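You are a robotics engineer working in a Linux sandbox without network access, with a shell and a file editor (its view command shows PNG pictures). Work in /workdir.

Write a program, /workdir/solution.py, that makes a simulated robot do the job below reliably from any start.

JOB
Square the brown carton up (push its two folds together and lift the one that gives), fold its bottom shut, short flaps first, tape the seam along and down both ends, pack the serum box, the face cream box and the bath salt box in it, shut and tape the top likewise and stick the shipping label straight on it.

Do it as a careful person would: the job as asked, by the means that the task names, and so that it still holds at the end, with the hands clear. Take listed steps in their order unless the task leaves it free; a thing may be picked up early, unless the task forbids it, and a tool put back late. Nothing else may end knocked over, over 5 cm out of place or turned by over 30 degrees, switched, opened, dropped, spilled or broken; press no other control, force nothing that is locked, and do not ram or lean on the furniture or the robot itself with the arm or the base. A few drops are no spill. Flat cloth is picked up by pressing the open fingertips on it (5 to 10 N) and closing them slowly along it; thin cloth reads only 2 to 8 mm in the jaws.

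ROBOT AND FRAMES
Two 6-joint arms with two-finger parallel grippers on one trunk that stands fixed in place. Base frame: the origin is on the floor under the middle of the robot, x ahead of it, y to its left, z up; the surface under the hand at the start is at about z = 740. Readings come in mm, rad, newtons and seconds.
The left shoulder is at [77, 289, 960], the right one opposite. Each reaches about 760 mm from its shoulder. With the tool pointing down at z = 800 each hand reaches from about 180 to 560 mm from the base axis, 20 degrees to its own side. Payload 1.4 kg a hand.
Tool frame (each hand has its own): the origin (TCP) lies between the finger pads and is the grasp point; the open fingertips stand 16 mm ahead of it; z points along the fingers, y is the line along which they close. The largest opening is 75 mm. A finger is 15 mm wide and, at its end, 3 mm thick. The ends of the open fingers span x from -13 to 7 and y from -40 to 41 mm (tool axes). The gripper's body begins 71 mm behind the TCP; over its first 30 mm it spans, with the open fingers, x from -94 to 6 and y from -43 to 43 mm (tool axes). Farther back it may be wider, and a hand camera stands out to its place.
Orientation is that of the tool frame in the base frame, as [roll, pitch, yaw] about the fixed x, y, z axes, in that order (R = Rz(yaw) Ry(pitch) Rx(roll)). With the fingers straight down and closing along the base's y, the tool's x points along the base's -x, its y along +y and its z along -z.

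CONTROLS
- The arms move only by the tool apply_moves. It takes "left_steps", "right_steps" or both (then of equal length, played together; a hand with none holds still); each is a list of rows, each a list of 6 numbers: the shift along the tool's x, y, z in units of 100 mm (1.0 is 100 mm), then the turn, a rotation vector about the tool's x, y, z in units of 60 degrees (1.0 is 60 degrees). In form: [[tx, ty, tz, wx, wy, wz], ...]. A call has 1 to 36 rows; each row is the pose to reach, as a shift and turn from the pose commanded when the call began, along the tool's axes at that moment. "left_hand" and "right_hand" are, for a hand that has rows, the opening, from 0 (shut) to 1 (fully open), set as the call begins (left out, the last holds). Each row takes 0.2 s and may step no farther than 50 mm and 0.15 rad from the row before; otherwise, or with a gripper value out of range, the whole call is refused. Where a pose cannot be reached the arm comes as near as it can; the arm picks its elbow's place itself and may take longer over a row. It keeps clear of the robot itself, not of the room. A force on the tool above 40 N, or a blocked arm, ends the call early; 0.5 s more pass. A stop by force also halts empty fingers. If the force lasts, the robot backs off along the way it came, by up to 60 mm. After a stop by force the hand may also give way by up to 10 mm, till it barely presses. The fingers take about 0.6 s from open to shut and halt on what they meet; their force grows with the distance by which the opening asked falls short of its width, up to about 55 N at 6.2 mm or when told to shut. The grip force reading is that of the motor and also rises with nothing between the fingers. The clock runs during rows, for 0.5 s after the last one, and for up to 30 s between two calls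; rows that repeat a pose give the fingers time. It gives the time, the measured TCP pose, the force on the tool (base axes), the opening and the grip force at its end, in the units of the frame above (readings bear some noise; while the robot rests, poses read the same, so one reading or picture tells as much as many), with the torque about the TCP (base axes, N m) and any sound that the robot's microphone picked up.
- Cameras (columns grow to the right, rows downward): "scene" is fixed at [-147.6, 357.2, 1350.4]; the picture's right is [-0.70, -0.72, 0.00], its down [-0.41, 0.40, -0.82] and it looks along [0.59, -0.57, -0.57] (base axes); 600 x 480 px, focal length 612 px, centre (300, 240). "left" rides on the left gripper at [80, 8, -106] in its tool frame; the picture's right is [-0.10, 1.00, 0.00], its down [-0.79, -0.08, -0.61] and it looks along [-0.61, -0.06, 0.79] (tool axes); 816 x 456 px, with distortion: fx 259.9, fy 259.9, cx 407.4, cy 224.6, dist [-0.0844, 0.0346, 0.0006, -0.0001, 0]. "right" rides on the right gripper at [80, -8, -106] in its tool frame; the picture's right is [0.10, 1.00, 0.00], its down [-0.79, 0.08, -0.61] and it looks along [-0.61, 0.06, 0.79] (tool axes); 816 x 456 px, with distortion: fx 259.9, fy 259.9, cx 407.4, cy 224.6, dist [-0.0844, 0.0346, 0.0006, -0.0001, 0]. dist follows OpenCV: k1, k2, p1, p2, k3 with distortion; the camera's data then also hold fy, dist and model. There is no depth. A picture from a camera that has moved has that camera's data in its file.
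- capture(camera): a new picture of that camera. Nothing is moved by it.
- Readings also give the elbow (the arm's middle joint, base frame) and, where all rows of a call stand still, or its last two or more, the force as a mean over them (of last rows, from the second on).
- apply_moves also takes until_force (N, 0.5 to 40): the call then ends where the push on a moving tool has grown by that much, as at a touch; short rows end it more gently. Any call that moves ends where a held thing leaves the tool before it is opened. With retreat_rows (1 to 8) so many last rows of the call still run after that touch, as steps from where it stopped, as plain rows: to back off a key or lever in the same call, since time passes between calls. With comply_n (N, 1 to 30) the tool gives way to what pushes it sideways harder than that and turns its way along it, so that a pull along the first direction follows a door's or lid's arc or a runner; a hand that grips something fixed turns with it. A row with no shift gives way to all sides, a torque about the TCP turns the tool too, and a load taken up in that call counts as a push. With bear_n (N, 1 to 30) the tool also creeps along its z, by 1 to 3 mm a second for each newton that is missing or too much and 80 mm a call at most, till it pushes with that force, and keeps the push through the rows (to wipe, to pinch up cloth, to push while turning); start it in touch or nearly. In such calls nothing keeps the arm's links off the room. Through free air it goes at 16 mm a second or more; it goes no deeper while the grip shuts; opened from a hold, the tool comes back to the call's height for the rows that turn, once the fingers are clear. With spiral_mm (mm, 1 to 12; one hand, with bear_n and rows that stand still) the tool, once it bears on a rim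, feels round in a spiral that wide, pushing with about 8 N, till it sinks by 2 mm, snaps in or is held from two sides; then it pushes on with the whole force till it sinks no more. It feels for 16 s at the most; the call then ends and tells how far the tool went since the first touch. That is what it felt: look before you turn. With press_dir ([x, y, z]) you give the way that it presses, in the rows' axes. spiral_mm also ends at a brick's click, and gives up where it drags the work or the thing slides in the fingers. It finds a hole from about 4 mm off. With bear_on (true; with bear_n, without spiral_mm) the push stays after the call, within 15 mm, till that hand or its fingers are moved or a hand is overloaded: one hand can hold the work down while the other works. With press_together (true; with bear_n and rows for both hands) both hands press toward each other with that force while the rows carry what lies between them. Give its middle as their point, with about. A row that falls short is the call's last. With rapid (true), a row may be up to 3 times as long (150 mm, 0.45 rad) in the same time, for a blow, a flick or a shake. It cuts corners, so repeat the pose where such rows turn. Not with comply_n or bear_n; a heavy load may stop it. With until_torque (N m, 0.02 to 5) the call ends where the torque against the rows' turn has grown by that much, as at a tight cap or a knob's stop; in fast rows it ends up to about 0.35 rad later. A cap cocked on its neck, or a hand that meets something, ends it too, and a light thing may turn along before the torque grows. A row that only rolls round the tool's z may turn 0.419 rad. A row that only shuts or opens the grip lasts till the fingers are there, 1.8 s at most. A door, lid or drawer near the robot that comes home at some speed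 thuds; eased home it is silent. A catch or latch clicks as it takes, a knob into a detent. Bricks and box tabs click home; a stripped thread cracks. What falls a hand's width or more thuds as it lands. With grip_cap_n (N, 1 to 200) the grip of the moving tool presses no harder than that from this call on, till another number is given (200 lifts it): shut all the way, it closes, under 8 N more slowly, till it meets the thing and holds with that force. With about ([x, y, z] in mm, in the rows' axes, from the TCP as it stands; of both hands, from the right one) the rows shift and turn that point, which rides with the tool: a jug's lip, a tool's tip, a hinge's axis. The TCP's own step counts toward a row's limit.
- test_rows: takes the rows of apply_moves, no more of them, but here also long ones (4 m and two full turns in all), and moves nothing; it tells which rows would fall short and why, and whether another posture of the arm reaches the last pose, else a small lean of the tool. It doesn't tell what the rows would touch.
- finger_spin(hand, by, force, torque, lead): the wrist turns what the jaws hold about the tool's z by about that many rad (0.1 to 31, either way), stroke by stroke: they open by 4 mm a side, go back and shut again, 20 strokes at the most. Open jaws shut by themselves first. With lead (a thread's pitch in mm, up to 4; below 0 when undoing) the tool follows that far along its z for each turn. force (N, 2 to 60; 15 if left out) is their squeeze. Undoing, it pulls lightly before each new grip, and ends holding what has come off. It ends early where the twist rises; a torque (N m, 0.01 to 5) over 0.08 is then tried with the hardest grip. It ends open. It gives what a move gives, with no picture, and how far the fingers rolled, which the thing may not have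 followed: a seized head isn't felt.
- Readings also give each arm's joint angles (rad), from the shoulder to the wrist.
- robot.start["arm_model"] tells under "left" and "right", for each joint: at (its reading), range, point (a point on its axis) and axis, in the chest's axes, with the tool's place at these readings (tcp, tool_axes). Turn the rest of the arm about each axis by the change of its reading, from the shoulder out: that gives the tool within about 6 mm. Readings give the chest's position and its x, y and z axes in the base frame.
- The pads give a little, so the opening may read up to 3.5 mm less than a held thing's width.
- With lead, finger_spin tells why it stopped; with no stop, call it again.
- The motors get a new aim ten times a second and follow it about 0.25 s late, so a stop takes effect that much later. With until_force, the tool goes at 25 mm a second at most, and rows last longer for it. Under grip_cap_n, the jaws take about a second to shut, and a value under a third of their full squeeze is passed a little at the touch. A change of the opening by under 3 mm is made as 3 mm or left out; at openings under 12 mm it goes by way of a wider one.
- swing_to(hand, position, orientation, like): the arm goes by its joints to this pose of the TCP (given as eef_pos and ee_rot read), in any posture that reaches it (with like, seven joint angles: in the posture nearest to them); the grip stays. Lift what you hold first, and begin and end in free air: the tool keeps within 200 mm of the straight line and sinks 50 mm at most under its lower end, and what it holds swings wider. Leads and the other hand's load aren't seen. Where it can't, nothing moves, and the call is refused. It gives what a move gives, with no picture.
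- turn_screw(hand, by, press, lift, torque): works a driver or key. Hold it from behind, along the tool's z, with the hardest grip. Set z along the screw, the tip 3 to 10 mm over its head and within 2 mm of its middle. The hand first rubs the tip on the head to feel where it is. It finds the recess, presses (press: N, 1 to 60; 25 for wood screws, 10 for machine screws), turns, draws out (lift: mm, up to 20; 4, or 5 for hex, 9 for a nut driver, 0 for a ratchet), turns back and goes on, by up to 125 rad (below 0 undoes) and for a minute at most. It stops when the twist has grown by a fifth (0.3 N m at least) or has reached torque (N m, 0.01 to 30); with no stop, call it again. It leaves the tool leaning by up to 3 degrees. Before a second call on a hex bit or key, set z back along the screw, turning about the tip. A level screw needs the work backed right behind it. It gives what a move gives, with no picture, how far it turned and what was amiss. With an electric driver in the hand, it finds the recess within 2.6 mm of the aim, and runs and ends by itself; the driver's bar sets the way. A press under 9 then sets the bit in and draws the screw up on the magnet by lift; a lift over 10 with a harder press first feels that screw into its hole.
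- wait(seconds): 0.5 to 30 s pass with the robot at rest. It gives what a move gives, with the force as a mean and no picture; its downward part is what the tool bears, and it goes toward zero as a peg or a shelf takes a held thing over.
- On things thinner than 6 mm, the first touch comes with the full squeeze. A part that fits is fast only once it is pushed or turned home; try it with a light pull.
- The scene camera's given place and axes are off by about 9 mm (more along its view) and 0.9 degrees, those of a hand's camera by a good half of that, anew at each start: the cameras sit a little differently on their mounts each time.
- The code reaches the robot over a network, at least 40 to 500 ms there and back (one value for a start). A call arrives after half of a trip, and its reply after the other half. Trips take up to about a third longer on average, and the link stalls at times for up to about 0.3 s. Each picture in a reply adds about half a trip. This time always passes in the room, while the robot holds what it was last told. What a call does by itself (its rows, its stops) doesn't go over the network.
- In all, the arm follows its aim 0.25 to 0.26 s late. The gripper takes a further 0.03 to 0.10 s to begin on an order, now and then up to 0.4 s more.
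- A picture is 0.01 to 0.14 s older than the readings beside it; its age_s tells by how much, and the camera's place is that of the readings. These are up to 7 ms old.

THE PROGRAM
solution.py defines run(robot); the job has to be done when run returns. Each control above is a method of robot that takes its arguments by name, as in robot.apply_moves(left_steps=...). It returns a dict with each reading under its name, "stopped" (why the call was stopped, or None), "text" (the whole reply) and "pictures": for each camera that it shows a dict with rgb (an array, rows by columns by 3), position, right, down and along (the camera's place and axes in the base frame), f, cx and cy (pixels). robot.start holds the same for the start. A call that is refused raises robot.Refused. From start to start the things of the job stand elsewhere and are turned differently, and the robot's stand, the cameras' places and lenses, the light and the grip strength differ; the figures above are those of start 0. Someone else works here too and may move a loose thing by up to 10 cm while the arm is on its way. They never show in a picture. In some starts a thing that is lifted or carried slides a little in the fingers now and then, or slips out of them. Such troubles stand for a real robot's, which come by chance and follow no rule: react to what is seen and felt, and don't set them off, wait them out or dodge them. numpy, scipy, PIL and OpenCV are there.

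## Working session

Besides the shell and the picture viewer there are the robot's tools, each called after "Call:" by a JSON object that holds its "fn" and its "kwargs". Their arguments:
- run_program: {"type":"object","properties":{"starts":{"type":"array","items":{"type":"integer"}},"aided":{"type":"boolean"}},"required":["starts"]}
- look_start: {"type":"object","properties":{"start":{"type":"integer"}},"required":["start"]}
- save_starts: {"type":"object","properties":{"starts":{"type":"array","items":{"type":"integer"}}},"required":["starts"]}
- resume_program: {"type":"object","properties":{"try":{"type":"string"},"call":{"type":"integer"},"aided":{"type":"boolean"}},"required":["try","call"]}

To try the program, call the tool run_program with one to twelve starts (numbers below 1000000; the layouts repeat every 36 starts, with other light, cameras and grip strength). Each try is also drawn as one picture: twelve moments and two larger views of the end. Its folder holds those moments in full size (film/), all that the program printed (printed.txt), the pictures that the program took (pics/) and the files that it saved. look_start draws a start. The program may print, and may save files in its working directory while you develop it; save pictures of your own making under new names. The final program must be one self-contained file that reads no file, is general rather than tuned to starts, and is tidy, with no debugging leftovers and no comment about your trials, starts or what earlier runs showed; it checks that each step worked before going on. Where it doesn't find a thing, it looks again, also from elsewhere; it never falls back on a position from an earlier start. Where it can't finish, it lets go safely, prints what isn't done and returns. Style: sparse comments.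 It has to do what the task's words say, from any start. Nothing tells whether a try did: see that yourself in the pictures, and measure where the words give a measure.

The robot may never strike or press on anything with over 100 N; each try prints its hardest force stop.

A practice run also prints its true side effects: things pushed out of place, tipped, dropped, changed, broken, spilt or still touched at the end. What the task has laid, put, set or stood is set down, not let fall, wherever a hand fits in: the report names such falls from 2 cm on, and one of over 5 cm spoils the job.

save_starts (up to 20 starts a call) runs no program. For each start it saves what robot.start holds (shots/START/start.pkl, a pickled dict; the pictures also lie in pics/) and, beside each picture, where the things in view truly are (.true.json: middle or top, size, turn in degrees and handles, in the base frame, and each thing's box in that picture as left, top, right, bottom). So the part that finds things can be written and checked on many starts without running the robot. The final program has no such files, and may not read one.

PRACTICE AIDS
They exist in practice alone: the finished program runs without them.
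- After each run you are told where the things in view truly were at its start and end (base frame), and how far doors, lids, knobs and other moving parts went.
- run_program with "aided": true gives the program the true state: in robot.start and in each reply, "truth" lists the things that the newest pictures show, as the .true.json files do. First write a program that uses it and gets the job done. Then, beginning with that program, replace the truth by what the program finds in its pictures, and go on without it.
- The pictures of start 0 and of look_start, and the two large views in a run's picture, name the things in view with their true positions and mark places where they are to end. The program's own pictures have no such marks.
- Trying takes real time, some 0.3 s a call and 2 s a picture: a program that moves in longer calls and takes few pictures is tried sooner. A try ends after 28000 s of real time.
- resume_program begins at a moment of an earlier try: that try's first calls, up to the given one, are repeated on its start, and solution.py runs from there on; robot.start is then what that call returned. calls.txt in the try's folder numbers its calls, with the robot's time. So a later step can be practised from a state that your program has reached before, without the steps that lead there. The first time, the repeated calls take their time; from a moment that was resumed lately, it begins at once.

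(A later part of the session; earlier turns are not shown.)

Call:
{"fn": "run_program", "kwargs": {"starts": [31,33,34,35,5,51,65,40,46,78,59,38], "aided": true}}

```text
start 31: the program ran to its end; ended at 935 s after 388 calls; force stops 0; side effects: none; picture: runs/095_start31/film.png
truly, at the start (base frame, mm): brown carton middle [485.0, -210.0, 742.0], turned -90.0 degrees; serum box middle [363.0, 26.0, 759.0], turned -145.0 degrees; brown carton inside top [440.0, -210.0, 818.0], turned -90.0 degrees; face cream box middle [470.0, 135.0, 760.0], turned -90.0 degrees; bath salt box middle [494.0, -34.0, 756.0], turned 78.0 degrees; shipping label middle [599.0, 60.0, 815.0], turned -90.0 degrees; brown carton front bottom flap middle [396.0, -210.0, 742.0], turned to 0.0 degrees (shut 90.0, open 0.0); brown carton left bottom flap middle [400.0, -175.0, 748.0], turned to 0.0 degrees (shut 90.0, open 0.0); brown carton back bottom flap middle [396.0, -360.0, 751.0], turned to 0.0 degrees (shut 90.0, open 0.0); brown carton left wall middle [485.0, -175.0, 748.0], turned to 2.0 degrees (shut 90.0, open 0.0); brown carton back wall middle [485.0, -360.0, 751.0], turned to 178.0 degrees (shut 90.0, open 0.0); brown carton left top flap middle [570.0, -175.0, 748.0], turned to 0.0 degrees (shut 90.0, open 0.0); brown carton front top flap middle [574.0, -210.0, 742.0], turned to 0.0 degrees (shut 90.0, open 0.0); brown carton back top flap middle [574.0, -360.0, 751.0], turned to 0.0 degrees (shut 90.0, open 0.0)
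truly, at the end (base frame, mm): brown carton middle [535.0, -174.0, 792.0], turned -45.0 degrees; shipping label middle [514.0, -208.0, 845.0], turned -137.0 degrees; brown carton back top flap middle [457.0, -259.0, 843.0], turned to 90.3 degrees (shut 90.0, open 0.0); brown carton back wall middle [430.0, -286.0, 792.0], turned to 92.1 degrees (shut 90.0, open 0.0); brown carton left top flap middle [432.0, -177.0, 839.0], turned to 90.0 degrees (shut 90.0, open 0.0); brown carton right top flap middle [534.0, -283.0, 838.0], turned to 92.0 degrees (shut 90.0, open 0.0); brown carton front top flap middle [508.0, -201.0, 843.0], turned to 90.3 degrees (shut 90.0, open 0.0); brown carton left wall middle [404.0, -151.0, 792.0], turned to 87.9 degrees (shut 90.0, open 0.0); brown carton right wall middle [562.0, -309.0, 792.0], turned to 87.9 degrees (shut 90.0, open 0.0); red tape gun middle [492.0, -624.0, 769.0], turned 2.0 degrees
truly, parts that move: brown carton front bottom flap turns from 90 (shut) to 0 (open) degrees: 0 at the start, -13.2 to 90.3 on the way, 90 at the end; brown carton left bottom flap turns from 90 (shut) to 0 (open) degrees: 0 at the start, 0 to 162.5 on the way, 89.7 at the end; brown carton back bottom flap turns from 90 (shut) to 0 (open) degrees: 0 at the start, -23.7 to 90.3 on the way, 90 at the end; brown carton left wall turns from 90 (shut) to 0 (open) degrees: 2 at the start, 2 to 135 on the way, 87.9 at the end; brown carton back wall turns from 90 (shut) to 0 (open) degrees: 178 at the start, 45 to 178 on the way, 92.1 at the end; brown carton left top flap turns from 90 (shut) to 0 (open) degrees: 0 at the start, -14 to 159.8 on the way, 90 at the end; brown carton front top flap turns from 90 (shut) to 0 (open) degrees: 0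 at the start, -17.3 to 90.4 on the way, 90.3 at the end; brown carton back top flap turns from 90 (shut) to 0 (open) degrees: 0 at the start, -12.1 to 90.4 on the way, 90.3 at the end
calls 388 t 935.1 truth used | 0 | done

start 33: the program ran to its end; ended at 887 s after 372 calls; force stops 0; side effects: none; picture: runs/095_start33/film.png
truly, at the start (base frame, mm): brown carton middle [509.0, -225.0, 742.0], turned -91.0 degrees; serum box middle [397.0, 84.0, 759.0], turned -86.0 degrees; brown carton inside top [464.0, -224.0, 818.0], turned -91.0 degrees; face cream box middle [478.0, 129.0, 760.0], turned -97.0 degrees; bath salt box middle [499.0, -6.0, 756.0], turned -122.0 degrees; shipping label middle [676.0, 68.0, 815.0], turned -94.0 degrees; brown carton left bottom flap middle [425.0, -188.0, 748.0], turned to 0.0 degrees (shut 90.0, open 0.0); brown carton front bottom flap middle [420.0, -223.0, 742.0], turned to 0.0 degrees (shut 90.0, open 0.0); brown carton left wall middle [510.0, -190.0, 748.0], turned to 2.0 degrees (shut 90.0, open 0.0); brown carton back bottom flap middle [418.0, -373.0, 751.0], turned to 0.0 degrees (shut 90.0, open 0.0); brown carton back wall middle [507.0, -375.0, 751.0], turned to 178.0 degrees (shut 90.0, open 0.0); brown carton left top flap middle [594.0, -191.0, 748.0], turned to 0.0 degrees (shut 90.0, open 0.0); brown carton front top flap middle [598.0, -226.0, 742.0], turned to 0.0 degrees (shut 90.0, open 0.0)
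truly, at the end (base frame, mm): brown carton middle [524.0, -183.0, 792.0], turned -47.0 degrees; shipping label middle [496.0, -215.0, 845.0], turned -138.0 degrees; brown carton back top flap middle [441.0, -263.0, 843.0], turned to 90.3 degrees (shut 90.0, open 0.0); brown carton back wall middle [413.0, -289.0, 792.0], turned to 91.3 degrees (shut 90.0, open 0.0); brown carton left top flap middle [419.0, -181.0, 839.0], turned to 90.0 degrees (shut 90.0, open 0.0); brown carton front top flap middle [496.0, -209.0, 843.0], turned to 90.3 degrees (shut 90.0, open 0.0); brown carton left wall middle [393.0, -154.0, 792.0], turned to 88.7 degrees (shut 90.0, open 0.0); brown carton right wall middle [544.0, -318.0, 792.0], turned to 88.7 degrees (shut 90.0, open 0.0); red tape gun middle [567.0, -613.0, 769.0], turned -10.0 degrees
truly, parts that move: brown carton left bottom flap turns from 90 (shut) to 0 (open) degrees: 0 at the start, 0 to 161.1 on the way, 89.7 at the end; brown carton front bottom flap turns from 90 (shut) to 0 (open) degrees: 0 at the start, -12.1 to 90.3 on the way, 90 at the end; brown carton left wall turns from 90 (shut) to 0 (open) degrees: 2 at the start, 2 to 135 on the way, 88.7 at the end; brown carton back bottom flap turns from 90 (shut) to 0 (open) degrees: 0 at the start, -11.4 to 90.3 on the way, 90 at the end; brown carton back wall turns from 90 (shut) to 0 (open) degrees: 178 at the start, 45 to 178 on the way, 91.3 at the end; brown carton left top flap turns from 90 (shut) to 0 (open) degrees: 0 at the start, -14.7 to 159.2 on the way, 90 at the end; brown carton front top flap turns from 90 (shut) to 0 (open) degrees: 0 at the start, -21.4 to 90.3 on the way, 90.3 at the end; brown carton back top flap turns from 90 (shut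) to 0 (open) degrees: 0 at the start, -12.1 to 90.3 on the way, 90.3 at the end
calls 372 t 886.8 truth used | 0 | done

start 34: the program ran to its end; ended at 962 s after 359 calls; force stops 0; side effects: none; picture: runs/095_start34/film.png
truly, at the start (base frame, mm): brown carton middle [477.0, -255.0, 742.0], turned -77.0 degrees; serum box middle [320.0, 11.0, 759.0], turned -139.0 degrees; brown carton inside top [434.0, -265.0, 818.0], turned -77.0 degrees; face cream box middle [454.0, 130.0, 760.0], turned -91.0 degrees; bath salt box middle [443.0, -23.0, 756.0], turned -94.0 degrees; shipping label middle [560.0, 19.0, 815.0], turned -107.0 degrees; brown carton left bottom flap middle [387.0, -240.0, 748.0], turned to 0.0 degrees (shut 90.0, open 0.0); brown carton front bottom flap middle [391.0, -275.0, 742.0], turned to 0.0 degrees (shut 90.0, open 0.0); brown carton left wall middle [470.0, -221.0, 748.0], turned to 2.0 degrees (shut 90.0, open 0.0); brown carton back bottom flap middle [424.0, -421.0, 751.0], turned to 0.0 degrees (shut 90.0, open 0.0); brown carton left top flap middle [552.0, -202.0, 748.0], turned to 0.0 degrees (shut 90.0, open 0.0); brown carton back wall middle [510.0, -401.0, 751.0], turned to 178.0 degrees (shut 90.0, open 0.0); brown carton front top flap middle [564.0, -235.0, 742.0], turned to 0.0 degrees (shut 90.0, open 0.0); brown carton back top flap middle [597.0, -382.0, 751.0], turned to 0.0 degrees (shut 90.0, open 0.0); label feeder middle [585.0, 11.0, 777.0], turned -107.0 degrees; face oil bottle middle [650.0, 505.0, 777.0], turned -90.0 degrees
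truly, at the end (base frame, mm): brown carton middle [532.0, -172.0, 792.0], turned -43.0 degrees; shipping label middle [509.0, -201.0, 845.0], turned -134.0 degrees; brown carton back top flap middle [455.0, -258.0, 843.0], turned to 90.3 degrees (shut 90.0, open 0.0); brown carton back wall middle [429.0, -286.0, 792.0], turned to 91.3 degrees (shut 90.0, open 0.0); brown carton left top flap middle [428.0, -178.0, 839.0], turned to 90.0 degrees (shut 90.0, open 0.0); brown carton right top flap middle [534.0, -280.0, 839.0], turned to 90.7 degrees (shut 90.0, open 0.0); brown carton front top flap middle [506.0, -200.0, 843.0], turned to 90.3 degrees (shut 90.0, open 0.0); brown carton left wall middle [399.0, -152.0, 792.0], turned to 88.7 degrees (shut 90.0, open 0.0); brown carton right wall middle [562.0, -306.0, 792.0], turned to 88.7 degrees (shut 90.0, open 0.0); red tape gun middle [447.0, -633.0, 769.0], turned -27.0 degrees; face oil bottle middle [650.0, 505.0, 777.0], turned -90.0 degrees; pink pyjama shorts middle [671.0, 284.0, 781.0], its own corners (two of the hem, then the upper outer ends) [[627.0, 299.0, 745.0], [635.0, 188.0, 746.0], [748.0, 184.0, 745.0], [770.0, 313.0, 747.0]], the middle of its top edge [699.0, 218.0, 745.0], 17% lying open; washing basket middle [675.0, 264.0, 780.0], turned -90.0 degrees
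truly, parts that move: brown carton left bottom flap turns from 90 (shut) to 0 (open) degrees: 0 at the start, 0 to 161.1 on the way, 89.7 at the end; brown carton front bottom flap turns from 90 (shut) to 0 (open) degrees: 0 at the start, -12 to 90.6 on the way, 90 at the end; brown carton left wall turns from 90 (shut) to 0 (open) degrees: 2 at the start, 2 to 135 on the way, 88.7 at the end; brown carton back bottom flap turns from 90 (shut) to 0 (open) degrees: 0 at the start, -30.9 to 90.5 on the way, 90 at the end; brown carton left top flap turns from 90 (shut) to 0 (open) degrees: 0 at the start, -14.8 to 159.2 on the way, 90 at the end; brown carton back wall turns from 90 (shut) to 0 (open) degrees: 178 at the start, 45 to 178 on the way, 91.3 at the end; brown carton front top flap turns from 90 (shut) to 0 (open) degrees: 0 at the start, -17.1 to 90.3 on the way, 90.3 at the end; brown carton back top flap turns from 90 (shut) to 0 (open) degrees: 0 at the start, -14.9 to 90.4 on the way, 90.3 at the end
calls 359 t 961.4 truth used | 0 | MOVED the bath salt box has moved | done

start 35: the program ran to its end; ended at 172 s after 82 calls; force stops 0; side effects: none; picture: runs/095_start35/film.png
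truly, at the start (base frame, mm): brown carton middle [443.0, -223.0, 742.0], turned -82.0 degrees; serum box middle [348.0, 77.0, 759.0], turned -55.0 degrees; brown carton inside top [399.0, -230.0, 818.0], turned -82.0 degrees; face cream box middle [470.0, 135.0, 760.0], turned -90.0 degrees; bath salt box middle [495.0, -33.0, 756.0], turned -95.0 degrees; shipping label middle [599.0, 60.0, 815.0], turned -90.0 degrees; brown carton left bottom flap middle [354.0, -201.0, 748.0], turned to 0.0 degrees (shut 90.0, open 0.0); brown carton front bottom flap middle [355.0, -236.0, 742.0], turned to 0.0 degrees (shut 90.0, open 0.0); brown carton left wall middle [438.0, -189.0, 748.0], turned to 2.0 degrees (shut 90.0, open 0.0); brown carton back bottom flap middle [377.0, -384.0, 751.0], turned to 0.0 degrees (shut 90.0, open 0.0); brown carton back wall middle [465.0, -372.0, 751.0], turned to 178.0 degrees (shut 90.0, open 0.0); brown carton right bottom flap middle [386.0, -419.0, 744.0], turned to -0.0 degrees (shut 90.0, open 0.0); brown carton left top flap middle [522.0, -177.0, 748.0], turned to 0.0 degrees (shut 90.0, open 0.0); brown carton front top flap middle [531.0, -211.0, 742.0], turned to 0.0 degrees (shut 90.0, open 0.0); brown carton right wall middle [470.0, -407.0, 744.0], turned to 2.0 degrees (shut 90.0, open 0.0); brown carton back top flap middle [553.0, -359.0, 751.0], turned to 0.0 degrees (shut 90.0, open 0.0)
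truly, at the end (base frame, mm): brown carton middle [443.0, -223.0, 742.0], turned -82.0 degrees; serum box middle [348.0, 77.0, 759.0], turned -55.0 degrees; brown carton inside top [399.0, -230.0, 818.0], turned -82.0 degrees; face cream box middle [470.0, 135.0, 760.0], turned -90.0 degrees; bath salt box middle [510.0, 32.0, 756.0], turned -96.0 degrees; shipping label middle [599.0, 60.0, 815.0], turned -90.0 degrees; brown carton back bottom flap middle [377.0, -384.0, 751.0], turned to 0.0 degrees (shut 90.0, open 0.0); brown carton right bottom flap middle [386.0, -419.0, 744.0], turned to -0.0 degrees (shut 90.0, open 0.0); brown carton back wall middle [465.0, -372.0, 751.0], turned to 178.0 degrees (shut 90.0, open 0.0); brown carton front bottom flap middle [355.0, -236.0, 742.0], turned to 0.0 degrees (shut 90.0, open 0.0); brown carton right wall middle [470.0, -407.0, 744.0], turned to 2.0 degrees (shut 90.0, open 0.0); brown carton left bottom flap middle [354.0, -201.0, 748.0], turned to 0.0 degrees (shut 90.0, open 0.0); brown carton left wall middle [438.0, -189.0, 748.0], turned to 2.0 degrees (shut 90.0, open 0.0); brown carton back top flap middle [553.0, -359.0, 751.0], turned to 0.0 degrees (shut 90.0, open 0.0); brown carton right top flap middle [554.0, -394.0, 744.0], turned to -0.0 degrees (shut 90.0, open 0.0); brown carton front top flap middle [531.0, -211.0, 742.0], turned to 0.0 degrees (shut 90.0, open 0.0)
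truly, parts that move: brown carton left bottom flap turns from 90 (shut) to 0 (open) degrees: 0 at the start, 0 to 0 on the way, 0 at the end; brown carton front bottom flap turns from 90 (shut) to 0 (open) degrees: 0 at the start, 0 to 0 on the way, 0 at the end; brown carton left wall turns from 90 (shut) to 0 (open) degrees: 2 at the start, 2 to 2 on the way, 2 at the end; brown carton back bottom flap turns from 90 (shut) to 0 (open) degrees: 0 at the start, 0 to 0 on the way, 0 at the end; brown carton back wall turns from 90 (shut) to 0 (open) degrees: 178 at the start, 178 to 178 on the way, 178 at the end; brown carton right bottom flap turns from 90 (shut) to 0 (open) degrees: -0 at the start, -0 to -0 on the way, -0 at the end; brown carton left top flap turns from 90 (shut) to 0 (open) degrees: 0 at the start, 0 to 0 on the way, 0 at the end; brown carton front top flap turns from 90 (shut) to 0 (open) degrees: 0 at the start, 0 to 0 on the way, 0 at the end
calls 82 t 171.4 truth used | 0 | RETRY the hand cannot get there | RETRY the hand cannot get there | RETRY the hand cannot get there | squaring the carton up failed: it did not work in several tries | not done: squaring the carton up, folding its bottom shut, taping its

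start 5: the program ran to its end; ended at 1018 s after 405 calls; force stops 0; side effects: none; picture: runs/095_start5/film.png
truly, at the start (base frame, mm): brown carton middle [415.0, -123.0, 742.0], turned -110.0 degrees; serum box middle [307.0, 283.0, 759.0], turned 91.0 degrees; brown carton inside top [373.0, -107.0, 818.0], turned -110.0 degrees; face cream box middle [404.0, 290.0, 760.0], turned -84.0 degrees; bath salt box middle [451.0, 185.0, 756.0], turned -36.0 degrees; shipping label middle [602.0, 195.0, 815.0], turned -75.0 degrees; brown carton front bottom flap middle [332.0, -92.0, 742.0], turned to 0.0 degrees (shut 90.0, open 0.0); brown carton left bottom flap middle [348.0, -60.0, 748.0], turned to 0.0 degrees (shut 90.0, open 0.0); brown carton back bottom flap middle [280.0, -233.0, 751.0], turned to 0.0 degrees (shut 90.0, open 0.0); brown carton left wall middle [427.0, -90.0, 748.0], turned to 2.0 degrees (shut 90.0, open 0.0); brown carton back wall middle [363.0, -263.0, 751.0], turned to 178.0 degrees (shut 90.0, open 0.0); brown carton left top flap middle [507.0, -120.0, 748.0], turned to 0.0 degrees (shut 90.0, open 0.0); brown carton front top flap middle [499.0, -154.0, 742.0], turned to 0.0 degrees (shut 90.0, open 0.0); brown carton back top flap middle [446.0, -294.0, 751.0], turned to 0.0 degrees (shut 90.0, open 0.0); label feeder middle [627.0, 202.0, 777.0], turned -75.0 degrees; red tape gun middle [426.0, -466.0, 769.0], turned -7.0 degrees
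truly, at the end (base frame, mm): brown carton middle [558.0, -189.0, 792.0], turned -48.0 degrees; shipping label middle [531.0, -221.0, 845.0], turned -138.0 degrees; brown carton back top flap middle [477.0, -271.0, 843.0], turned to 90.4 degrees (shut 90.0, open 0.0); brown carton back wall middle [448.0, -297.0, 792.0], turned to 92.5 degrees (shut 90.0, open 0.0); red tape gun middle [417.0, -465.0, 769.0], turned -8.0 degrees; brown carton left top flap middle [454.0, -187.0, 835.0], turned to 95.5 degrees (shut 90.0, open 0.0); brown carton right top flap middle [552.0, -298.0, 835.0], turned to 96.0 degrees (shut 90.0, open 0.0); brown carton front top flap middle [529.0, -214.0, 843.0], turned to 90.2 degrees (shut 90.0, open 0.0); brown carton left wall middle [428.0, -160.0, 792.0], turned to 87.5 degrees (shut 90.0, open 0.0); brown carton right wall middle [578.0, -325.0, 792.0], turned to 87.5 degrees (shut 90.0, open 0.0); brown carton front bottom flap middle [529.0, -214.0, 742.0], turned to 90.0 degrees (shut 90.0, open 0.0); label feeder middle [627.0, 202.0, 777.0], turned -75.0 degrees; pink pyjama shorts middle [671.0, 434.0, 781.0], its own corners (two of the hem, then the upper outer ends) [[627.0, 449.0, 745.0], [635.0, 338.0, 746.0], [748.0, 334.0, 745.0], [770.0, 463.0, 747.0]], the middle of its top edge [699.0, 368.0, 745.0], 17% lying open; washing basket middle [675.0, 414.0, 780.0], turned -90.0 degrees
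truly, parts that move: brown carton front bottom flap turns from 90 (shut) to 0 (open) degrees: 0 at the start, -14.1 to 90.3 on the way, 90 at the end; brown carton left bottom flap turns from 90 (shut) to 0 (open) degrees: 0 at the start, 0 to 158.5 on the way, 89.7 at the end; brown carton back bottom flap turns from 90 (shut) to 0 (open) degrees: 0 at the start, -23.8 to 90.1 on the way, 90 at the end; brown carton left wall turns from 90 (shut) to 0 (open) degrees: 2 at the start, 2 to 135 on the way, 87.5 at the end; brown carton back wall turns from 90 (shut) to 0 (open) degrees: 178 at the start, 45 to 178 on the way, 92.5 at the end; brown carton left top flap turns from 90 (shut) to 0 (open) degrees: 0 at the start, -15.9 to 160.4 on the way, 95.5 at the end; brown carton front top flap turns from 90 (shut) to 0 (open) degrees: 0 at the start, -15.8 to 90.2 on the way, 90.2 at the end; brown carton back top flap turns from 90 (shut) to 0 (open) degrees: 0 at the start, -14.5 to 90.5 on the way, 90.4 at the end
calls 405 t 1017.8 truth used | 0 | RETRY the bath salt box is not in the hand | done

start 51: the program ran to its end; ended at 670 s after 275 calls; force stops 0; side effects: none; picture: runs/095_start51/film.png
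truly, at the start (base frame, mm): brown carton middle [573.0, -269.0, 742.0], turned -117.0 degrees; serum box middle [420.0, 46.0, 759.0], turned 167.0 degrees; brown carton inside top [534.0, -249.0, 818.0], turned -117.0 degrees; face cream box middle [557.0, 139.0, 760.0], turned -95.0 degrees; bath salt box middle [538.0, -18.0, 756.0], turned -118.0 degrees; shipping label middle [670.0, -7.0, 815.0], turned -94.0 degrees; brown carton back bottom flap middle [426.0, -362.0, 751.0], turned to 0.0 degrees (shut 90.0, open 0.0); brown carton right bottom flap middle [413.0, -395.0, 744.0], turned to -0.0 degrees (shut 90.0, open 0.0); brown carton front bottom flap middle [494.0, -229.0, 742.0], turned to 0.0 degrees (shut 90.0, open 0.0); brown carton left bottom flap middle [514.0, -199.0, 748.0], turned to 0.0 degrees (shut 90.0, open 0.0); brown carton back wall middle [505.0, -403.0, 751.0], turned to 178.0 degrees (shut 90.0, open 0.0); brown carton left wall middle [589.0, -238.0, 748.0], turned to 2.0 degrees (shut 90.0, open 0.0); brown carton back top flap middle [584.0, -443.0, 751.0], turned to 0.0 degrees (shut 90.0, open 0.0); brown carton front top flap middle [652.0, -310.0, 742.0], turned to 0.0 degrees (shut 90.0, open 0.0); brown carton left top flap middle [665.0, -277.0, 748.0], turned to 0.0 degrees (shut 90.0, open 0.0)
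truly, at the end (base frame, mm): brown carton middle [528.0, -179.0, 792.0], turned -46.0 degrees; serum box middle [420.0, 46.0, 759.0], turned 167.0 degrees; brown carton inside top [473.0, -232.0, 748.0], turned -46.0 degrees; face cream box middle [557.0, 139.0, 760.0], turned -95.0 degrees; bath salt box middle [502.0, -205.0, 763.0], turned 134.0 degrees; shipping label middle [670.0, -7.0, 815.0], turned -94.0 degrees; brown carton back top flap middle [417.0, -296.0, 880.0], turned to -11.4 degrees (shut 90.0, open 0.0); brown carton back wall middle [422.0, -290.0, 792.0], turned to 92.5 degrees (shut 90.0, open 0.0); brown carton left top flap middle [391.0, -148.0, 876.0], turned to -13.9 degrees (shut 90.0, open 0.0); brown carton right top flap middle [557.0, -320.0, 877.0], turned to -9.8 degrees (shut 90.0, open 0.0); brown carton back bottom flap middle [449.0, -264.0, 742.0], turned to 90.3 degrees (shut 90.0, open 0.0); brown carton left wall middle [397.0, -154.0, 792.0], turned to 87.5 degrees (shut 90.0, open 0.0); brown carton right wall middle [553.0, -315.0, 792.0], turned to 87.5 degrees (shut 90.0, open 0.0); brown carton front top flap middle [534.0, -174.0, 880.0], turned to -12.0 degrees (shut 90.0, open 0.0); brown carton right bottom flap middle [525.0, -289.0, 746.0], turned to 90.0 degrees (shut 90.0, open 0.0); brown carton front bottom flap middle [501.0, -206.0, 742.0], turned to 90.3 degrees (shut 90.0, open 0.0)
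truly, parts that move: brown carton back bottom flap turns from 90 (shut) to 0 (open) degrees: 0 at the start, -29.9 to 90.5 on the way, 90.3 at the end; brown carton right bottom flap turns from 90 (shut) to 0 (open) degrees: -0 at the start, -0 to 162.1 on the way, 90 at the end; brown carton front bottom flap turns from 90 (shut) to 0 (open) degrees: 0 at the start, -11.9 to 90.4 on the way, 90.3 at the end; brown carton left bottom flap turns from 90 (shut) to 0 (open) degrees: 0 at the start, 0 to 160.2 on the way, 90 at the end; brown carton back wall turns from 90 (shut) to 0 (open) degrees: 178 at the start, 45 to 178 on the way, 92.5 at the end; brown carton left wall turns from 90 (shut) to 0 (open) degrees: 2 at the start, 2 to 135 on the way, 87.5 at the end; brown carton back top flap turns from 90 (shut) to 0 (open) degrees: 0 at the start, -11.4 to 3 on the way, -11.4 at the end; brown carton front top flap turns from 90 (shut) to 0 (open) degrees: 0 at the start, -21.5 to 9.1 on the way, -12 at the end
calls 275 t 670.2 truth used | 0 | RETRY no free way for the arm | packing the boxes failed: no free way for the arm | not done: packing the boxes, folding its top shut, taping its top, sti

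start 65: the program ran to its end; ended at 246 s after 103 calls; force stops 1, the hardest at 40 N; side effects: none; picture: runs/095_start65/film.png
truly, at the start (base frame, mm): brown carton middle [424.0, -235.0, 742.0], turned -103.0 degrees; serum box middle [252.0, 80.0, 759.0], turned -102.0 degrees; brown carton inside top [381.0, -225.0, 818.0], turned -103.0 degrees; face cream box middle [345.0, 141.0, 760.0], turned -85.0 degrees; bath salt box middle [397.0, 18.0, 756.0], turned -70.0 degrees; shipping label middle [500.0, 3.0, 815.0], turned -75.0 degrees; brown carton left bottom flap middle [350.0, -181.0, 748.0], turned to 0.0 degrees (shut 90.0, open 0.0); brown carton front bottom flap middle [338.0, -215.0, 742.0], turned to 0.0 degrees (shut 90.0, open 0.0); brown carton left wall middle [432.0, -200.0, 748.0], turned to 2.0 degrees (shut 90.0, open 0.0); brown carton back bottom flap middle [304.0, -361.0, 751.0], turned to 0.0 degrees (shut 90.0, open 0.0); brown carton right bottom flap middle [300.0, -396.0, 744.0], turned to -0.0 degrees (shut 90.0, open 0.0); brown carton back wall middle [390.0, -381.0, 751.0], turned to 178.0 degrees (shut 90.0, open 0.0); brown carton left top flap middle [515.0, -220.0, 748.0], turned to 0.0 degrees (shut 90.0, open 0.0); brown carton front top flap middle [511.0, -255.0, 742.0], turned to 0.0 degrees (shut 90.0, open 0.0); brown carton right wall middle [382.0, -415.0, 744.0], turned to 2.0 degrees (shut 90.0, open 0.0); face oil bottle middle [600.0, 505.0, 777.0], turned -90.0 degrees
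truly, at the end (base frame, mm): brown carton middle [275.0, -304.0, 831.0], turned -47.0 degrees; serum box middle [252.0, 80.0, 759.0], turned -102.0 degrees; brown carton inside top [283.0, -380.0, 876.0], turned -47.0 degrees; face cream box middle [345.0, 141.0, 760.0], turned -85.0 degrees; bath salt box middle [397.0, 18.0, 756.0], turned -70.0 degrees; shipping label middle [500.0, 4.0, 815.0], turned -76.0 degrees; brown carton left wall middle [280.0, -311.0, 940.0], turned to 67.6 degrees (shut 90.0, open 0.0); brown carton left bottom flap middle [218.0, -368.0, 941.0], turned to -1.2 degrees (shut 90.0, open 0.0); brown carton left top flap middle [343.0, -253.0, 940.0], turned to 1.3 degrees (shut 90.0, open 0.0); brown carton back wall middle [375.0, -414.0, 869.0], turned to 112.4 degrees (shut 90.0, open 0.0); brown carton back bottom flap middle [310.0, -474.0, 869.0], turned to -1.0 degrees (shut 90.0, open 0.0); brown carton back top flap middle [440.0, -354.0, 869.0], turned to 0.1 degrees (shut 90.0, open 0.0); brown carton front bottom flap middle [210.0, -365.0, 831.0], turned to 1.4 degrees (shut 90.0, open 0.0); brown carton front top flap middle [340.0, -244.0, 831.0], turned to 0.1 degrees (shut 90.0, open 0.0); brown carton right wall middle [369.0, -407.0, 760.0], turned to 67.6 degrees (shut 90.0, open 0.0); brown carton right bottom flap middle [307.0, -464.0, 759.0], turned to 0.0 degrees (shut 90.0, open 0.0)
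truly, parts that move: brown carton left bottom flap turns from 90 (shut) to 0 (open) degrees: 0 at the start, -3.1 to 0 on the way, -1.2 at the end; brown carton front bottom flap turns from 90 (shut) to 0 (open) degrees: 0 at the start, 0 to 1.4 on the way, 1.4 at the end; brown carton left wall turns from 90 (shut) to 0 (open) degrees: 2 at the start, 2 to 135 on the way, 67.6 at the end; brown carton back bottom flap turns from 90 (shut) to 0 (open) degrees: 0 at the start, -19.7 to 12.8 on the way, -1 at the end; brown carton right bottom flap turns from 90 (shut) to 0 (open) degrees: -0 at the start, -0.1 to -0 on the way, 0 at the end; brown carton back wall turns from 90 (shut) to 0 (open) degrees: 178 at the start, 45 to 178 on the way, 112.4 at the end; brown carton left top flap turns from 90 (shut) to 0 (open) degrees: 0 at the start, 0 to 5 on the way, 1.3 at the end; brown carton front top flap turns from 90 (shut) to 0 (open) degrees: 0 at the start, 0 to 0.1 on the way, 0.1 at the end
calls 103 t 246.2 truth used | 0 | RETRY stopped in row 35 (right hand): the force on the tool passed its | squaring the carton up failed: the carton is not to be seen | not done: squaring the carton up, folding its bottom shut, taping its

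start 40: the program ran to its end; ended at 268 s after 114 calls; force stops 0; side effects: none; picture: runs/095_start40/film.png
truly, at the start (base frame, mm): brown carton middle [407.0, -317.0, 742.0], turned -90.0 degrees; serum box middle [255.0, -20.0, 759.0], turned -150.0 degrees; brown carton inside top [362.0, -317.0, 818.0], turned -90.0 degrees; face cream box middle [351.0, 81.0, 760.0], turned -93.0 degrees; bath salt box middle [383.0, -69.0, 756.0], turned -45.0 degrees; shipping label middle [523.0, -61.0, 815.0], turned -92.0 degrees; brown carton front bottom flap middle [318.0, -317.0, 742.0], turned to 0.0 degrees (shut 90.0, open 0.0); brown carton back bottom flap middle [319.0, -467.0, 751.0], turned to 0.0 degrees (shut 90.0, open 0.0); brown carton left bottom flap middle [322.0, -282.0, 748.0], turned to 0.0 degrees (shut 90.0, open 0.0); brown carton right bottom flap middle [323.0, -502.0, 744.0], turned to -0.0 degrees (shut 90.0, open 0.0); brown carton back wall middle [407.0, -467.0, 751.0], turned to 178.0 degrees (shut 90.0, open 0.0); brown carton left wall middle [407.0, -282.0, 748.0], turned to 2.0 degrees (shut 90.0, open 0.0); brown carton right wall middle [408.0, -502.0, 744.0], turned to 2.0 degrees (shut 90.0, open 0.0); brown carton front top flap middle [496.0, -317.0, 742.0], turned to 0.0 degrees (shut 90.0, open 0.0); brown carton back top flap middle [496.0, -467.0, 751.0], turned to 0.0 degrees (shut 90.0, open 0.0); brown carton left top flap middle [492.0, -282.0, 748.0], turned to 0.0 degrees (shut 90.0, open 0.0)
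truly, at the end (base frame, mm): brown carton middle [264.0, -303.0, 836.0], turned -44.0 degrees; serum box middle [255.0, -20.0, 759.0], turned -150.0 degrees; brown carton inside top [280.0, -380.0, 877.0], turned -44.0 degrees; face cream box middle [351.0, 81.0, 760.0], turned -93.0 degrees; bath salt box middle [381.0, -38.0, 756.0], turned -90.0 degrees; shipping label middle [523.0, -61.0, 815.0], turned -92.0 degrees; brown carton left wall middle [277.0, -314.0, 949.0], turned to 70.7 degrees (shut 90.0, open 0.0); brown carton left bottom flap middle [218.0, -375.0, 951.0], turned to -2.1 degrees (shut 90.0, open 0.0); brown carton left top flap middle [335.0, -253.0, 948.0], turned to 0.7 degrees (shut 90.0, open 0.0); brown carton back wall middle [372.0, -406.0, 870.0], turned to 109.3 degrees (shut 90.0, open 0.0); brown carton back bottom flap middle [307.0, -465.0, 866.0], turned to 11.1 degrees (shut 90.0, open 0.0); brown carton back top flap middle [440.0, -350.0, 875.0], turned to -18.7 degrees (shut 90.0, open 0.0); brown carton front bottom flap middle [203.0, -367.0, 837.0], turned to 0.8 degrees (shut 90.0, open 0.0); brown carton front top flap middle [325.0, -239.0, 836.0], turned to 1.3 degrees (shut 90.0, open 0.0); brown carton right wall middle [359.0, -395.0, 757.0], turned to 70.7 degrees (shut 90.0, open 0.0); brown carton right bottom flap middle [300.0, -456.0, 757.0], turned to -1.1 degrees (shut 90.0, open 0.0)
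truly, parts that move: brown carton front bottom flap turns from 90 (shut) to 0 (open) degrees: 0 at the start, 0 to 0.8 on the way, 0.8 at the end; brown carton back bottom flap turns from 90 (shut) to 0 (open) degrees: 0 at the start, -31.9 to 16.5 on the way, 11.1 at the end; brown carton left bottom flap turns from 90 (shut) to 0 (open) degrees: 0 at the start, -6.8 to 0 on the way, -2.1 at the end; brown carton right bottom flap turns from 90 (shut) to 0 (open) degrees: -0 at the start, -1.1 to 1.2 on the way, -1.1 at the end; brown carton back wall turns from 90 (shut) to 0 (open) degrees: 178 at the start, 45 to 178 on the way, 109.3 at the end; brown carton left wall turns from 90 (shut) to 0 (open) degrees: 2 at the start, 2 to 135 on the way, 70.7 at the end; brown carton right wall turns from 90 (shut) to 0 (open) degrees: 2 at the start, 2 to 135 on the way, 70.7 at the end; brown carton front top flap turns from 90 (shut) to 0 (open) degrees: 0 at the start, 0 to 1.3 on the way, 1.3 at the end
calls 114 t 267.8 truth used | 0 | squaring the carton up failed: the carton is not to be seen | not done: squaring the carton up, folding its bottom shut, taping its

start 46: the program ran to its end; ended at 955 s after 423 calls; force stops 0; side effects: ship label is still touched; picture: runs/095_start46/film.png
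truly, at the start (base frame, mm): brown carton middle [453.0, -197.0, 742.0], turned -98.0 degrees; serum box middle [345.0, 73.0, 759.0], turned -90.0 degrees; brown carton inside top [408.0, -191.0, 818.0], turned -98.0 degrees; face cream box middle [453.0, 184.0, 760.0], turned -115.0 degrees; bath salt box middle [443.0, 27.0, 756.0], turned -52.0 degrees; shipping label middle [611.0, 118.0, 815.0], turned -79.0 degrees; brown carton left bottom flap middle [374.0, -150.0, 748.0], turned to 0.0 degrees (shut 90.0, open 0.0); brown carton front bottom flap middle [365.0, -184.0, 742.0], turned to 0.0 degrees (shut 90.0, open 0.0); brown carton back bottom flap middle [343.0, -333.0, 751.0], turned to 0.0 degrees (shut 90.0, open 0.0); brown carton left wall middle [458.0, -163.0, 748.0], turned to 2.0 degrees (shut 90.0, open 0.0); brown carton back wall middle [431.0, -346.0, 751.0], turned to 178.0 degrees (shut 90.0, open 0.0); brown carton left top flap middle [542.0, -175.0, 748.0], turned to 0.0 degrees (shut 90.0, open 0.0); brown carton front top flap middle [540.0, -210.0, 742.0], turned to 0.0 degrees (shut 90.0, open 0.0); brown carton back top flap middle [519.0, -359.0, 751.0], turned to 0.0 degrees (shut 90.0, open 0.0)
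truly, at the end (base frame, mm): brown carton middle [498.0, -115.0, 792.0], turned -24.0 degrees; shipping label middle [291.0, 374.0, 907.0], turned -2.0 degrees; brown carton back top flap middle [457.0, -224.0, 843.0], turned to 90.3 degrees (shut 90.0, open 0.0); brown carton back wall middle [442.0, -259.0, 792.0], turned to 92.6 degrees (shut 90.0, open 0.0); brown carton left top flap middle [403.0, -156.0, 839.0], turned to 90.0 degrees (shut 90.0, open 0.0); brown carton left wall middle [367.0, -142.0, 792.0], turned to 87.4 degrees (shut 90.0, open 0.0); brown carton right top flap middle [536.0, -218.0, 839.0], turned to 90.8 degrees (shut 90.0, open 0.0); brown carton front top flap middle [482.0, -150.0, 843.0], turned to 90.3 degrees (shut 90.0, open 0.0); red tape gun middle [475.0, -566.0, 769.0], turned 9.0 degrees; brown carton right wall middle [572.0, -232.0, 792.0], turned to 87.4 degrees (shut 90.0, open 0.0); pink pyjama shorts middle [671.0, 334.0, 781.0], its own corners (two of the hem, then the upper outer ends) [[627.0, 349.0, 745.0], [635.0, 238.0, 746.0], [748.0, 234.0, 745.0], [770.0, 363.0, 747.0]], the middle of its top edge [699.0, 268.0, 745.0], 17% lying open; washing basket middle [675.0, 314.0, 780.0], turned -90.0 degrees; face oil bottle middle [650.0, 555.0, 777.0], turned -90.0 degrees
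truly, parts that move: brown carton left bottom flap turns from 90 (shut) to 0 (open) degrees: 0 at the start, 0 to 161.8 on the way, 89.7 at the end; brown carton front bottom flap turns from 90 (shut) to 0 (open) degrees: 0 at the start, -18.3 to 90.4 on the way, 90 at the end; brown carton back bottom flap turns from 90 (shut) to 0 (open) degrees: 0 at the start, -20.5 to 90.4 on the way, 90 at the end; brown carton left wall turns from 90 (shut) to 0 (open) degrees: 2 at the start, 2 to 135 on the way, 87.4 at the end; brown carton back wall turns from 90 (shut) to 0 (open) degrees: 178 at the start, 45 to 178 on the way, 92.6 at the end; brown carton left top flap turns from 90 (shut) to 0 (open) degrees: 0 at the start, -14.7 to 158.2 on the way, 90 at the end; brown carton front top flap turns from 90 (shut) to 0 (open) degrees: 0 at the start, -13.1 to 90.3 on the way, 90.3 at the end; brown carton back top flap turns from 90 (shut) to 0 (open) degrees: 0 at the start, -13.6 to 90.3 on the way, 90.3 at the end
calls 423 t 954.9 truth used | 0 | done

start 78: the program ran to its end; ended at 821 s after 365 calls; force stops 0; side effects: none; picture: runs/095_start78/film.png
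truly, at the start (base frame, mm): brown carton middle [420.0, -288.0, 742.0], turned -68.0 degrees; serum box middle [251.0, -30.0, 759.0], turned -71.0 degrees; brown carton inside top [378.0, -305.0, 818.0], turned -68.0 degrees; face cream box middle [363.0, 91.0, 760.0], turned -85.0 degrees; bath salt box middle [391.0, -33.0, 756.0], turned -39.0 degrees; shipping label middle [528.0, -23.0, 815.0], turned -90.0 degrees; brown carton front bottom flap middle [337.0, -321.0, 742.0], turned to 0.0 degrees (shut 90.0, open 0.0); brown carton left bottom flap middle [328.0, -287.0, 748.0], turned to 0.0 degrees (shut 90.0, open 0.0); brown carton back bottom flap middle [393.0, -460.0, 751.0], turned to 0.0 degrees (shut 90.0, open 0.0); brown carton left wall middle [407.0, -256.0, 748.0], turned to 2.0 degrees (shut 90.0, open 0.0); brown carton back wall middle [475.0, -427.0, 751.0], turned to 178.0 degrees (shut 90.0, open 0.0); brown carton front top flap middle [502.0, -255.0, 742.0], turned to 0.0 degrees (shut 90.0, open 0.0); brown carton left top flap middle [486.0, -224.0, 748.0], turned to 0.0 degrees (shut 90.0, open 0.0); brown carton back top flap middle [558.0, -394.0, 751.0], turned to 0.0 degrees (shut 90.0, open 0.0); red tape gun middle [435.0, -605.0, 769.0], turned -14.0 degrees; face oil bottle middle [600.0, 455.0, 777.0], turned -90.0 degrees
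truly, at the end (base frame, mm): brown carton middle [522.0, -194.0, 792.0], turned -45.0 degrees; shipping label middle [502.0, -223.0, 845.0], turned -135.0 degrees; brown carton back top flap middle [444.0, -280.0, 843.0], turned to 90.3 degrees (shut 90.0, open 0.0); brown carton back wall middle [417.0, -307.0, 792.0], turned to 92.2 degrees (shut 90.0, open 0.0); brown carton left top flap middle [418.0, -198.0, 837.0], turned to 93.9 degrees (shut 90.0, open 0.0); brown carton right top flap middle [521.0, -303.0, 837.0], turned to 92.6 degrees (shut 90.0, open 0.0); brown carton front top flap middle [495.0, -221.0, 843.0], turned to 90.4 degrees (shut 90.0, open 0.0); brown carton left wall middle [390.0, -172.0, 792.0], turned to 87.8 degrees (shut 90.0, open 0.0); brown carton right wall middle [549.0, -329.0, 792.0], turned to 87.8 degrees (shut 90.0, open 0.0); red tape gun middle [423.0, -603.0, 769.0], turned -15.0 degrees; face oil bottle middle [600.0, 455.0, 777.0], turned -90.0 degrees; wrapped face soap middle [595.0, 540.0, 759.0], turned -90.0 degrees; pink pyjama shorts middle [621.0, 234.0, 781.0], its own corners (two of the hem, then the upper outer ends) [[577.0, 249.0, 745.0], [585.0, 138.0, 746.0], [698.0, 134.0, 745.0], [720.0, 263.0, 747.0]], the middle of its top edge [649.0, 168.0, 745.0], 17% lying open; washing basket middle [625.0, 214.0, 780.0], turned -90.0 degrees; balm stick middle [600.0, 620.0, 767.0], turned -90.0 degrees
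truly, parts that move: brown carton front bottom flap turns from 90 (shut) to 0 (open) degrees: 0 at the start, -12.2 to 90.5 on the way, 90 at the end; brown carton left bottom flap turns from 90 (shut) to 0 (open) degrees: 0 at the start, 0 to 160.3 on the way, 89.7 at the end; brown carton back bottom flap turns from 90 (shut) to 0 (open) degrees: 0 at the start, -19.8 to 90.4 on the way, 90 at the end; brown carton left wall turns from 90 (shut) to 0 (open) degrees: 2 at the start, 2 to 135 on the way, 87.8 at the end; brown carton back wall turns from 90 (shut) to 0 (open) degrees: 178 at the start, 45 to 178 on the way, 92.2 at the end; brown carton front top flap turns from 90 (shut) to 0 (open) degrees: 0 at the start, -17.6 to 90.4 on the way, 90.4 at the end; brown carton left top flap turns from 90 (shut) to 0 (open) degrees: 0 at the start, -13.6 to 160.3 on the way, 93.9 at the end; brown carton back top flap turns from 90 (shut) to 0 (open) degrees: 0 at the start, -11.3 to 90.4 on the way, 90.3 at the end
calls 365 t 821.1 truth used | 0 | done

start 59: the program ran to its end; ended at 857 s after 372 calls; force stops 0; side effects: none; picture: runs/095_start59/film.png
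truly, at the start (base frame, mm): brown carton middle [335.0, -254.0, 742.0], turned -57.0 degrees; serum box middle [238.0, 44.0, 759.0], turned -89.0 degrees; brown carton inside top [298.0, -278.0, 818.0], turned -57.0 degrees; face cream box middle [399.0, 90.0, 760.0], turned -87.0 degrees; bath salt box middle [406.0, -37.0, 756.0], turned 45.0 degrees; shipping label middle [530.0, -1.0, 815.0], turned -69.0 degrees; brown carton left bottom flap middle [245.0, -271.0, 748.0], turned to 0.0 degrees (shut 90.0, open 0.0); brown carton left wall middle [316.0, -225.0, 748.0], turned to 2.0 degrees (shut 90.0, open 0.0); brown carton front bottom flap middle [260.0, -302.0, 742.0], turned to 0.0 degrees (shut 90.0, open 0.0); brown carton left top flap middle [387.0, -179.0, 748.0], turned to 0.0 degrees (shut 90.0, open 0.0); brown carton front top flap middle [410.0, -206.0, 742.0], turned to 0.0 degrees (shut 90.0, open 0.0); brown carton back bottom flap middle [341.0, -428.0, 751.0], turned to 0.0 degrees (shut 90.0, open 0.0); brown carton back wall middle [416.0, -380.0, 751.0], turned to 178.0 degrees (shut 90.0, open 0.0); brown carton back top flap middle [491.0, -332.0, 751.0], turned to 0.0 degrees (shut 90.0, open 0.0); face oil bottle middle [600.0, 455.0, 777.0], turned -90.0 degrees; wrapped face soap middle [595.0, 540.0, 759.0], turned -90.0 degrees
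truly, at the end (base frame, mm): brown carton middle [534.0, -177.0, 792.0], turned -46.0 degrees; shipping label middle [506.0, -211.0, 845.0], turned -136.0 degrees; brown carton back top flap middle [452.0, -258.0, 843.0], turned to 90.3 degrees (shut 90.0, open 0.0); brown carton back wall middle [425.0, -285.0, 792.0], turned to 90.3 degrees (shut 90.0, open 0.0); brown carton left top flap middle [428.0, -178.0, 839.0], turned to 90.0 degrees (shut 90.0, open 0.0); brown carton right top flap middle [531.0, -284.0, 839.0], turned to 90.0 degrees (shut 90.0, open 0.0); brown carton front top flap middle [507.0, -204.0, 843.0], turned to 90.3 degrees (shut 90.0, open 0.0); brown carton left wall middle [401.0, -151.0, 792.0], turned to 89.7 degrees (shut 90.0, open 0.0); brown carton right wall middle [558.0, -311.0, 792.0], turned to 89.7 degrees (shut 90.0, open 0.0); face oil bottle middle [600.0, 455.0, 777.0], turned -90.0 degrees; wrapped face soap middle [595.0, 540.0, 759.0], turned -90.0 degrees; red tape gun middle [405.0, -696.0, 769.0], turned 0.0 degrees; pink pyjama shorts middle [621.0, 234.0, 781.0], its own corners (two of the hem, then the upper outer ends) [[577.0, 249.0, 745.0], [585.0, 138.0, 746.0], [698.0, 134.0, 745.0], [720.0, 263.0, 747.0]], the middle of its top edge [649.0, 168.0, 745.0], 17% lying open; washing basket middle [625.0, 214.0, 780.0], turned -90.0 degrees; balm stick middle [600.0, 620.0, 767.0], turned -90.0 degrees
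truly, parts that move: brown carton left bottom flap turns from 90 (shut) to 0 (open) degrees: 0 at the start, 0 to 157.9 on the way, 89.7 at the end; brown carton left wall turns from 90 (shut) to 0 (open) degrees: 2 at the start, 2 to 135 on the way, 89.7 at the end; brown carton front bottom flap turns from 90 (shut) to 0 (open) degrees: 0 at the start, -11.4 to 90.3 on the way, 90 at the end; brown carton left top flap turns from 90 (shut) to 0 (open) degrees: 0 at the start, -15.2 to 161.4 on the way, 90 at the end; brown carton front top flap turns from 90 (shut) to 0 (open) degrees: 0 at the start, -15.7 to 90.3 on the way, 90.3 at the end; brown carton back bottom flap turns from 90 (shut) to 0 (open) degrees: 0 at the start, -30.9 to 90.3 on the way, 90 at the end; brown carton back wall turns from 90 (shut) to 0 (open) degrees: 178 at the start, 45 to 178 on the way, 90.3 at the end; brown carton back top flap turns from 90 (shut) to 0 (open) degrees: 0 at the start, -11.3 to 90.3 on the way, 90.3 at the end
calls 372 t 856.9 truth used | 0 | done

start 38: the program ran to its end; ended at 897 s after 366 calls; force stops 0; side effects: none; picture: runs/095_start38/film.png
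truly, at the start (base frame, mm): brown carton middle [474.0, -281.0, 742.0], turned -90.0 degrees; serum box middle [347.0, 15.0, 759.0], turned -178.0 degrees; brown carton inside top [429.0, -282.0, 818.0], turned -90.0 degrees; face cream box middle [414.0, 85.0, 760.0], turned -91.0 degrees; bath salt box middle [430.0, -63.0, 756.0], turned -22.0 degrees; shipping label middle [582.0, -28.0, 815.0], turned -109.0 degrees; brown carton left bottom flap middle [389.0, -247.0, 748.0], turned to 0.0 degrees (shut 90.0, open 0.0); brown carton front bottom flap middle [385.0, -282.0, 742.0], turned to 0.0 degrees (shut 90.0, open 0.0); brown carton left wall middle [474.0, -246.0, 748.0], turned to 2.0 degrees (shut 90.0, open 0.0); brown carton back bottom flap middle [386.0, -432.0, 751.0], turned to 0.0 degrees (shut 90.0, open 0.0); brown carton right bottom flap middle [390.0, -467.0, 744.0], turned to -0.0 degrees (shut 90.0, open 0.0); brown carton back wall middle [475.0, -431.0, 751.0], turned to 178.0 degrees (shut 90.0, open 0.0); brown carton left top flap middle [559.0, -246.0, 748.0], turned to 0.0 degrees (shut 90.0, open 0.0); brown carton front top flap middle [563.0, -281.0, 742.0], turned to 0.0 degrees (shut 90.0, open 0.0); brown carton back top flap middle [563.0, -431.0, 751.0], turned to 0.0 degrees (shut 90.0, open 0.0); brown carton right top flap middle [560.0, -466.0, 744.0], turned to -0.0 degrees (shut 90.0, open 0.0)
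truly, at the end (base frame, mm): brown carton middle [552.0, -185.0, 792.0], turned -46.0 degrees; shipping label middle [526.0, -215.0, 845.0], turned -136.0 degrees; brown carton back top flap middle [472.0, -269.0, 843.0], turned to 90.3 degrees (shut 90.0, open 0.0); brown carton back wall middle [444.0, -295.0, 792.0], turned to 91.5 degrees (shut 90.0, open 0.0); brown carton left top flap middle [447.0, -187.0, 839.0], turned to 90.4 degrees (shut 90.0, open 0.0); brown carton right top flap middle [549.0, -294.0, 838.0], turned to 91.2 degrees (shut 90.0, open 0.0); brown carton front top flap middle [524.0, -212.0, 843.0], turned to 90.3 degrees (shut 90.0, open 0.0); brown carton left wall middle [420.0, -160.0, 792.0], turned to 88.5 degrees (shut 90.0, open 0.0); brown carton right wall middle [576.0, -320.0, 792.0], turned to 88.5 degrees (shut 90.0, open 0.0); red tape gun middle [443.0, -615.0, 769.0], turned 13.0 degrees; face oil bottle middle [650.0, 455.0, 777.0], turned -90.0 degrees; wrapped face soap middle [645.0, 540.0, 759.0], turned -90.0 degrees; pink pyjama shorts middle [671.0, 234.0, 781.0], its own corners (two of the hem, then the upper outer ends) [[627.0, 249.0, 745.0], [635.0, 138.0, 746.0], [748.0, 134.0, 745.0], [770.0, 263.0, 747.0]], the middle of its top edge [699.0, 168.0, 745.0], 17% lying open
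truly, parts that move: brown carton left bottom flap turns from 90 (shut) to 0 (open) degrees: 0 at the start, 0 to 158.1 on the way, 89.7 at the end; brown carton front bottom flap turns from 90 (shut) to 0 (open) degrees: 0 at the start, -13.2 to 90.3 on the way, 90 at the end; brown carton left wall turns from 90 (shut) to 0 (open) degrees: 2 at the start, 2 to 135 on the way, 88.5 at the end; brown carton back bottom flap turns from 90 (shut) to 0 (open) degrees: 0 at the start, -30.1 to 90.3 on the way, 90 at the end; brown carton right bottom flap turns from 90 (shut) to 0 (open) degrees: -0 at the start, -0 to 163.5 on the way, 89.7 at the end; brown carton back wall turns from 90 (shut) to 0 (open) degrees: 178 at the start, 45 to 178 on the way, 91.5 at the end; brown carton left top flap turns from 90 (shut) to 0 (open) degrees: 0 at the start, -16 to 159.6 on the way, 90.4 at the end; brown carton front top flap turns from 90 (shut) to 0 (open) degrees: 0 at the start, -17.9 to 90.3 on the way, 90.3 at the end
calls 366 t 897.2 truth used | 0 | done
```

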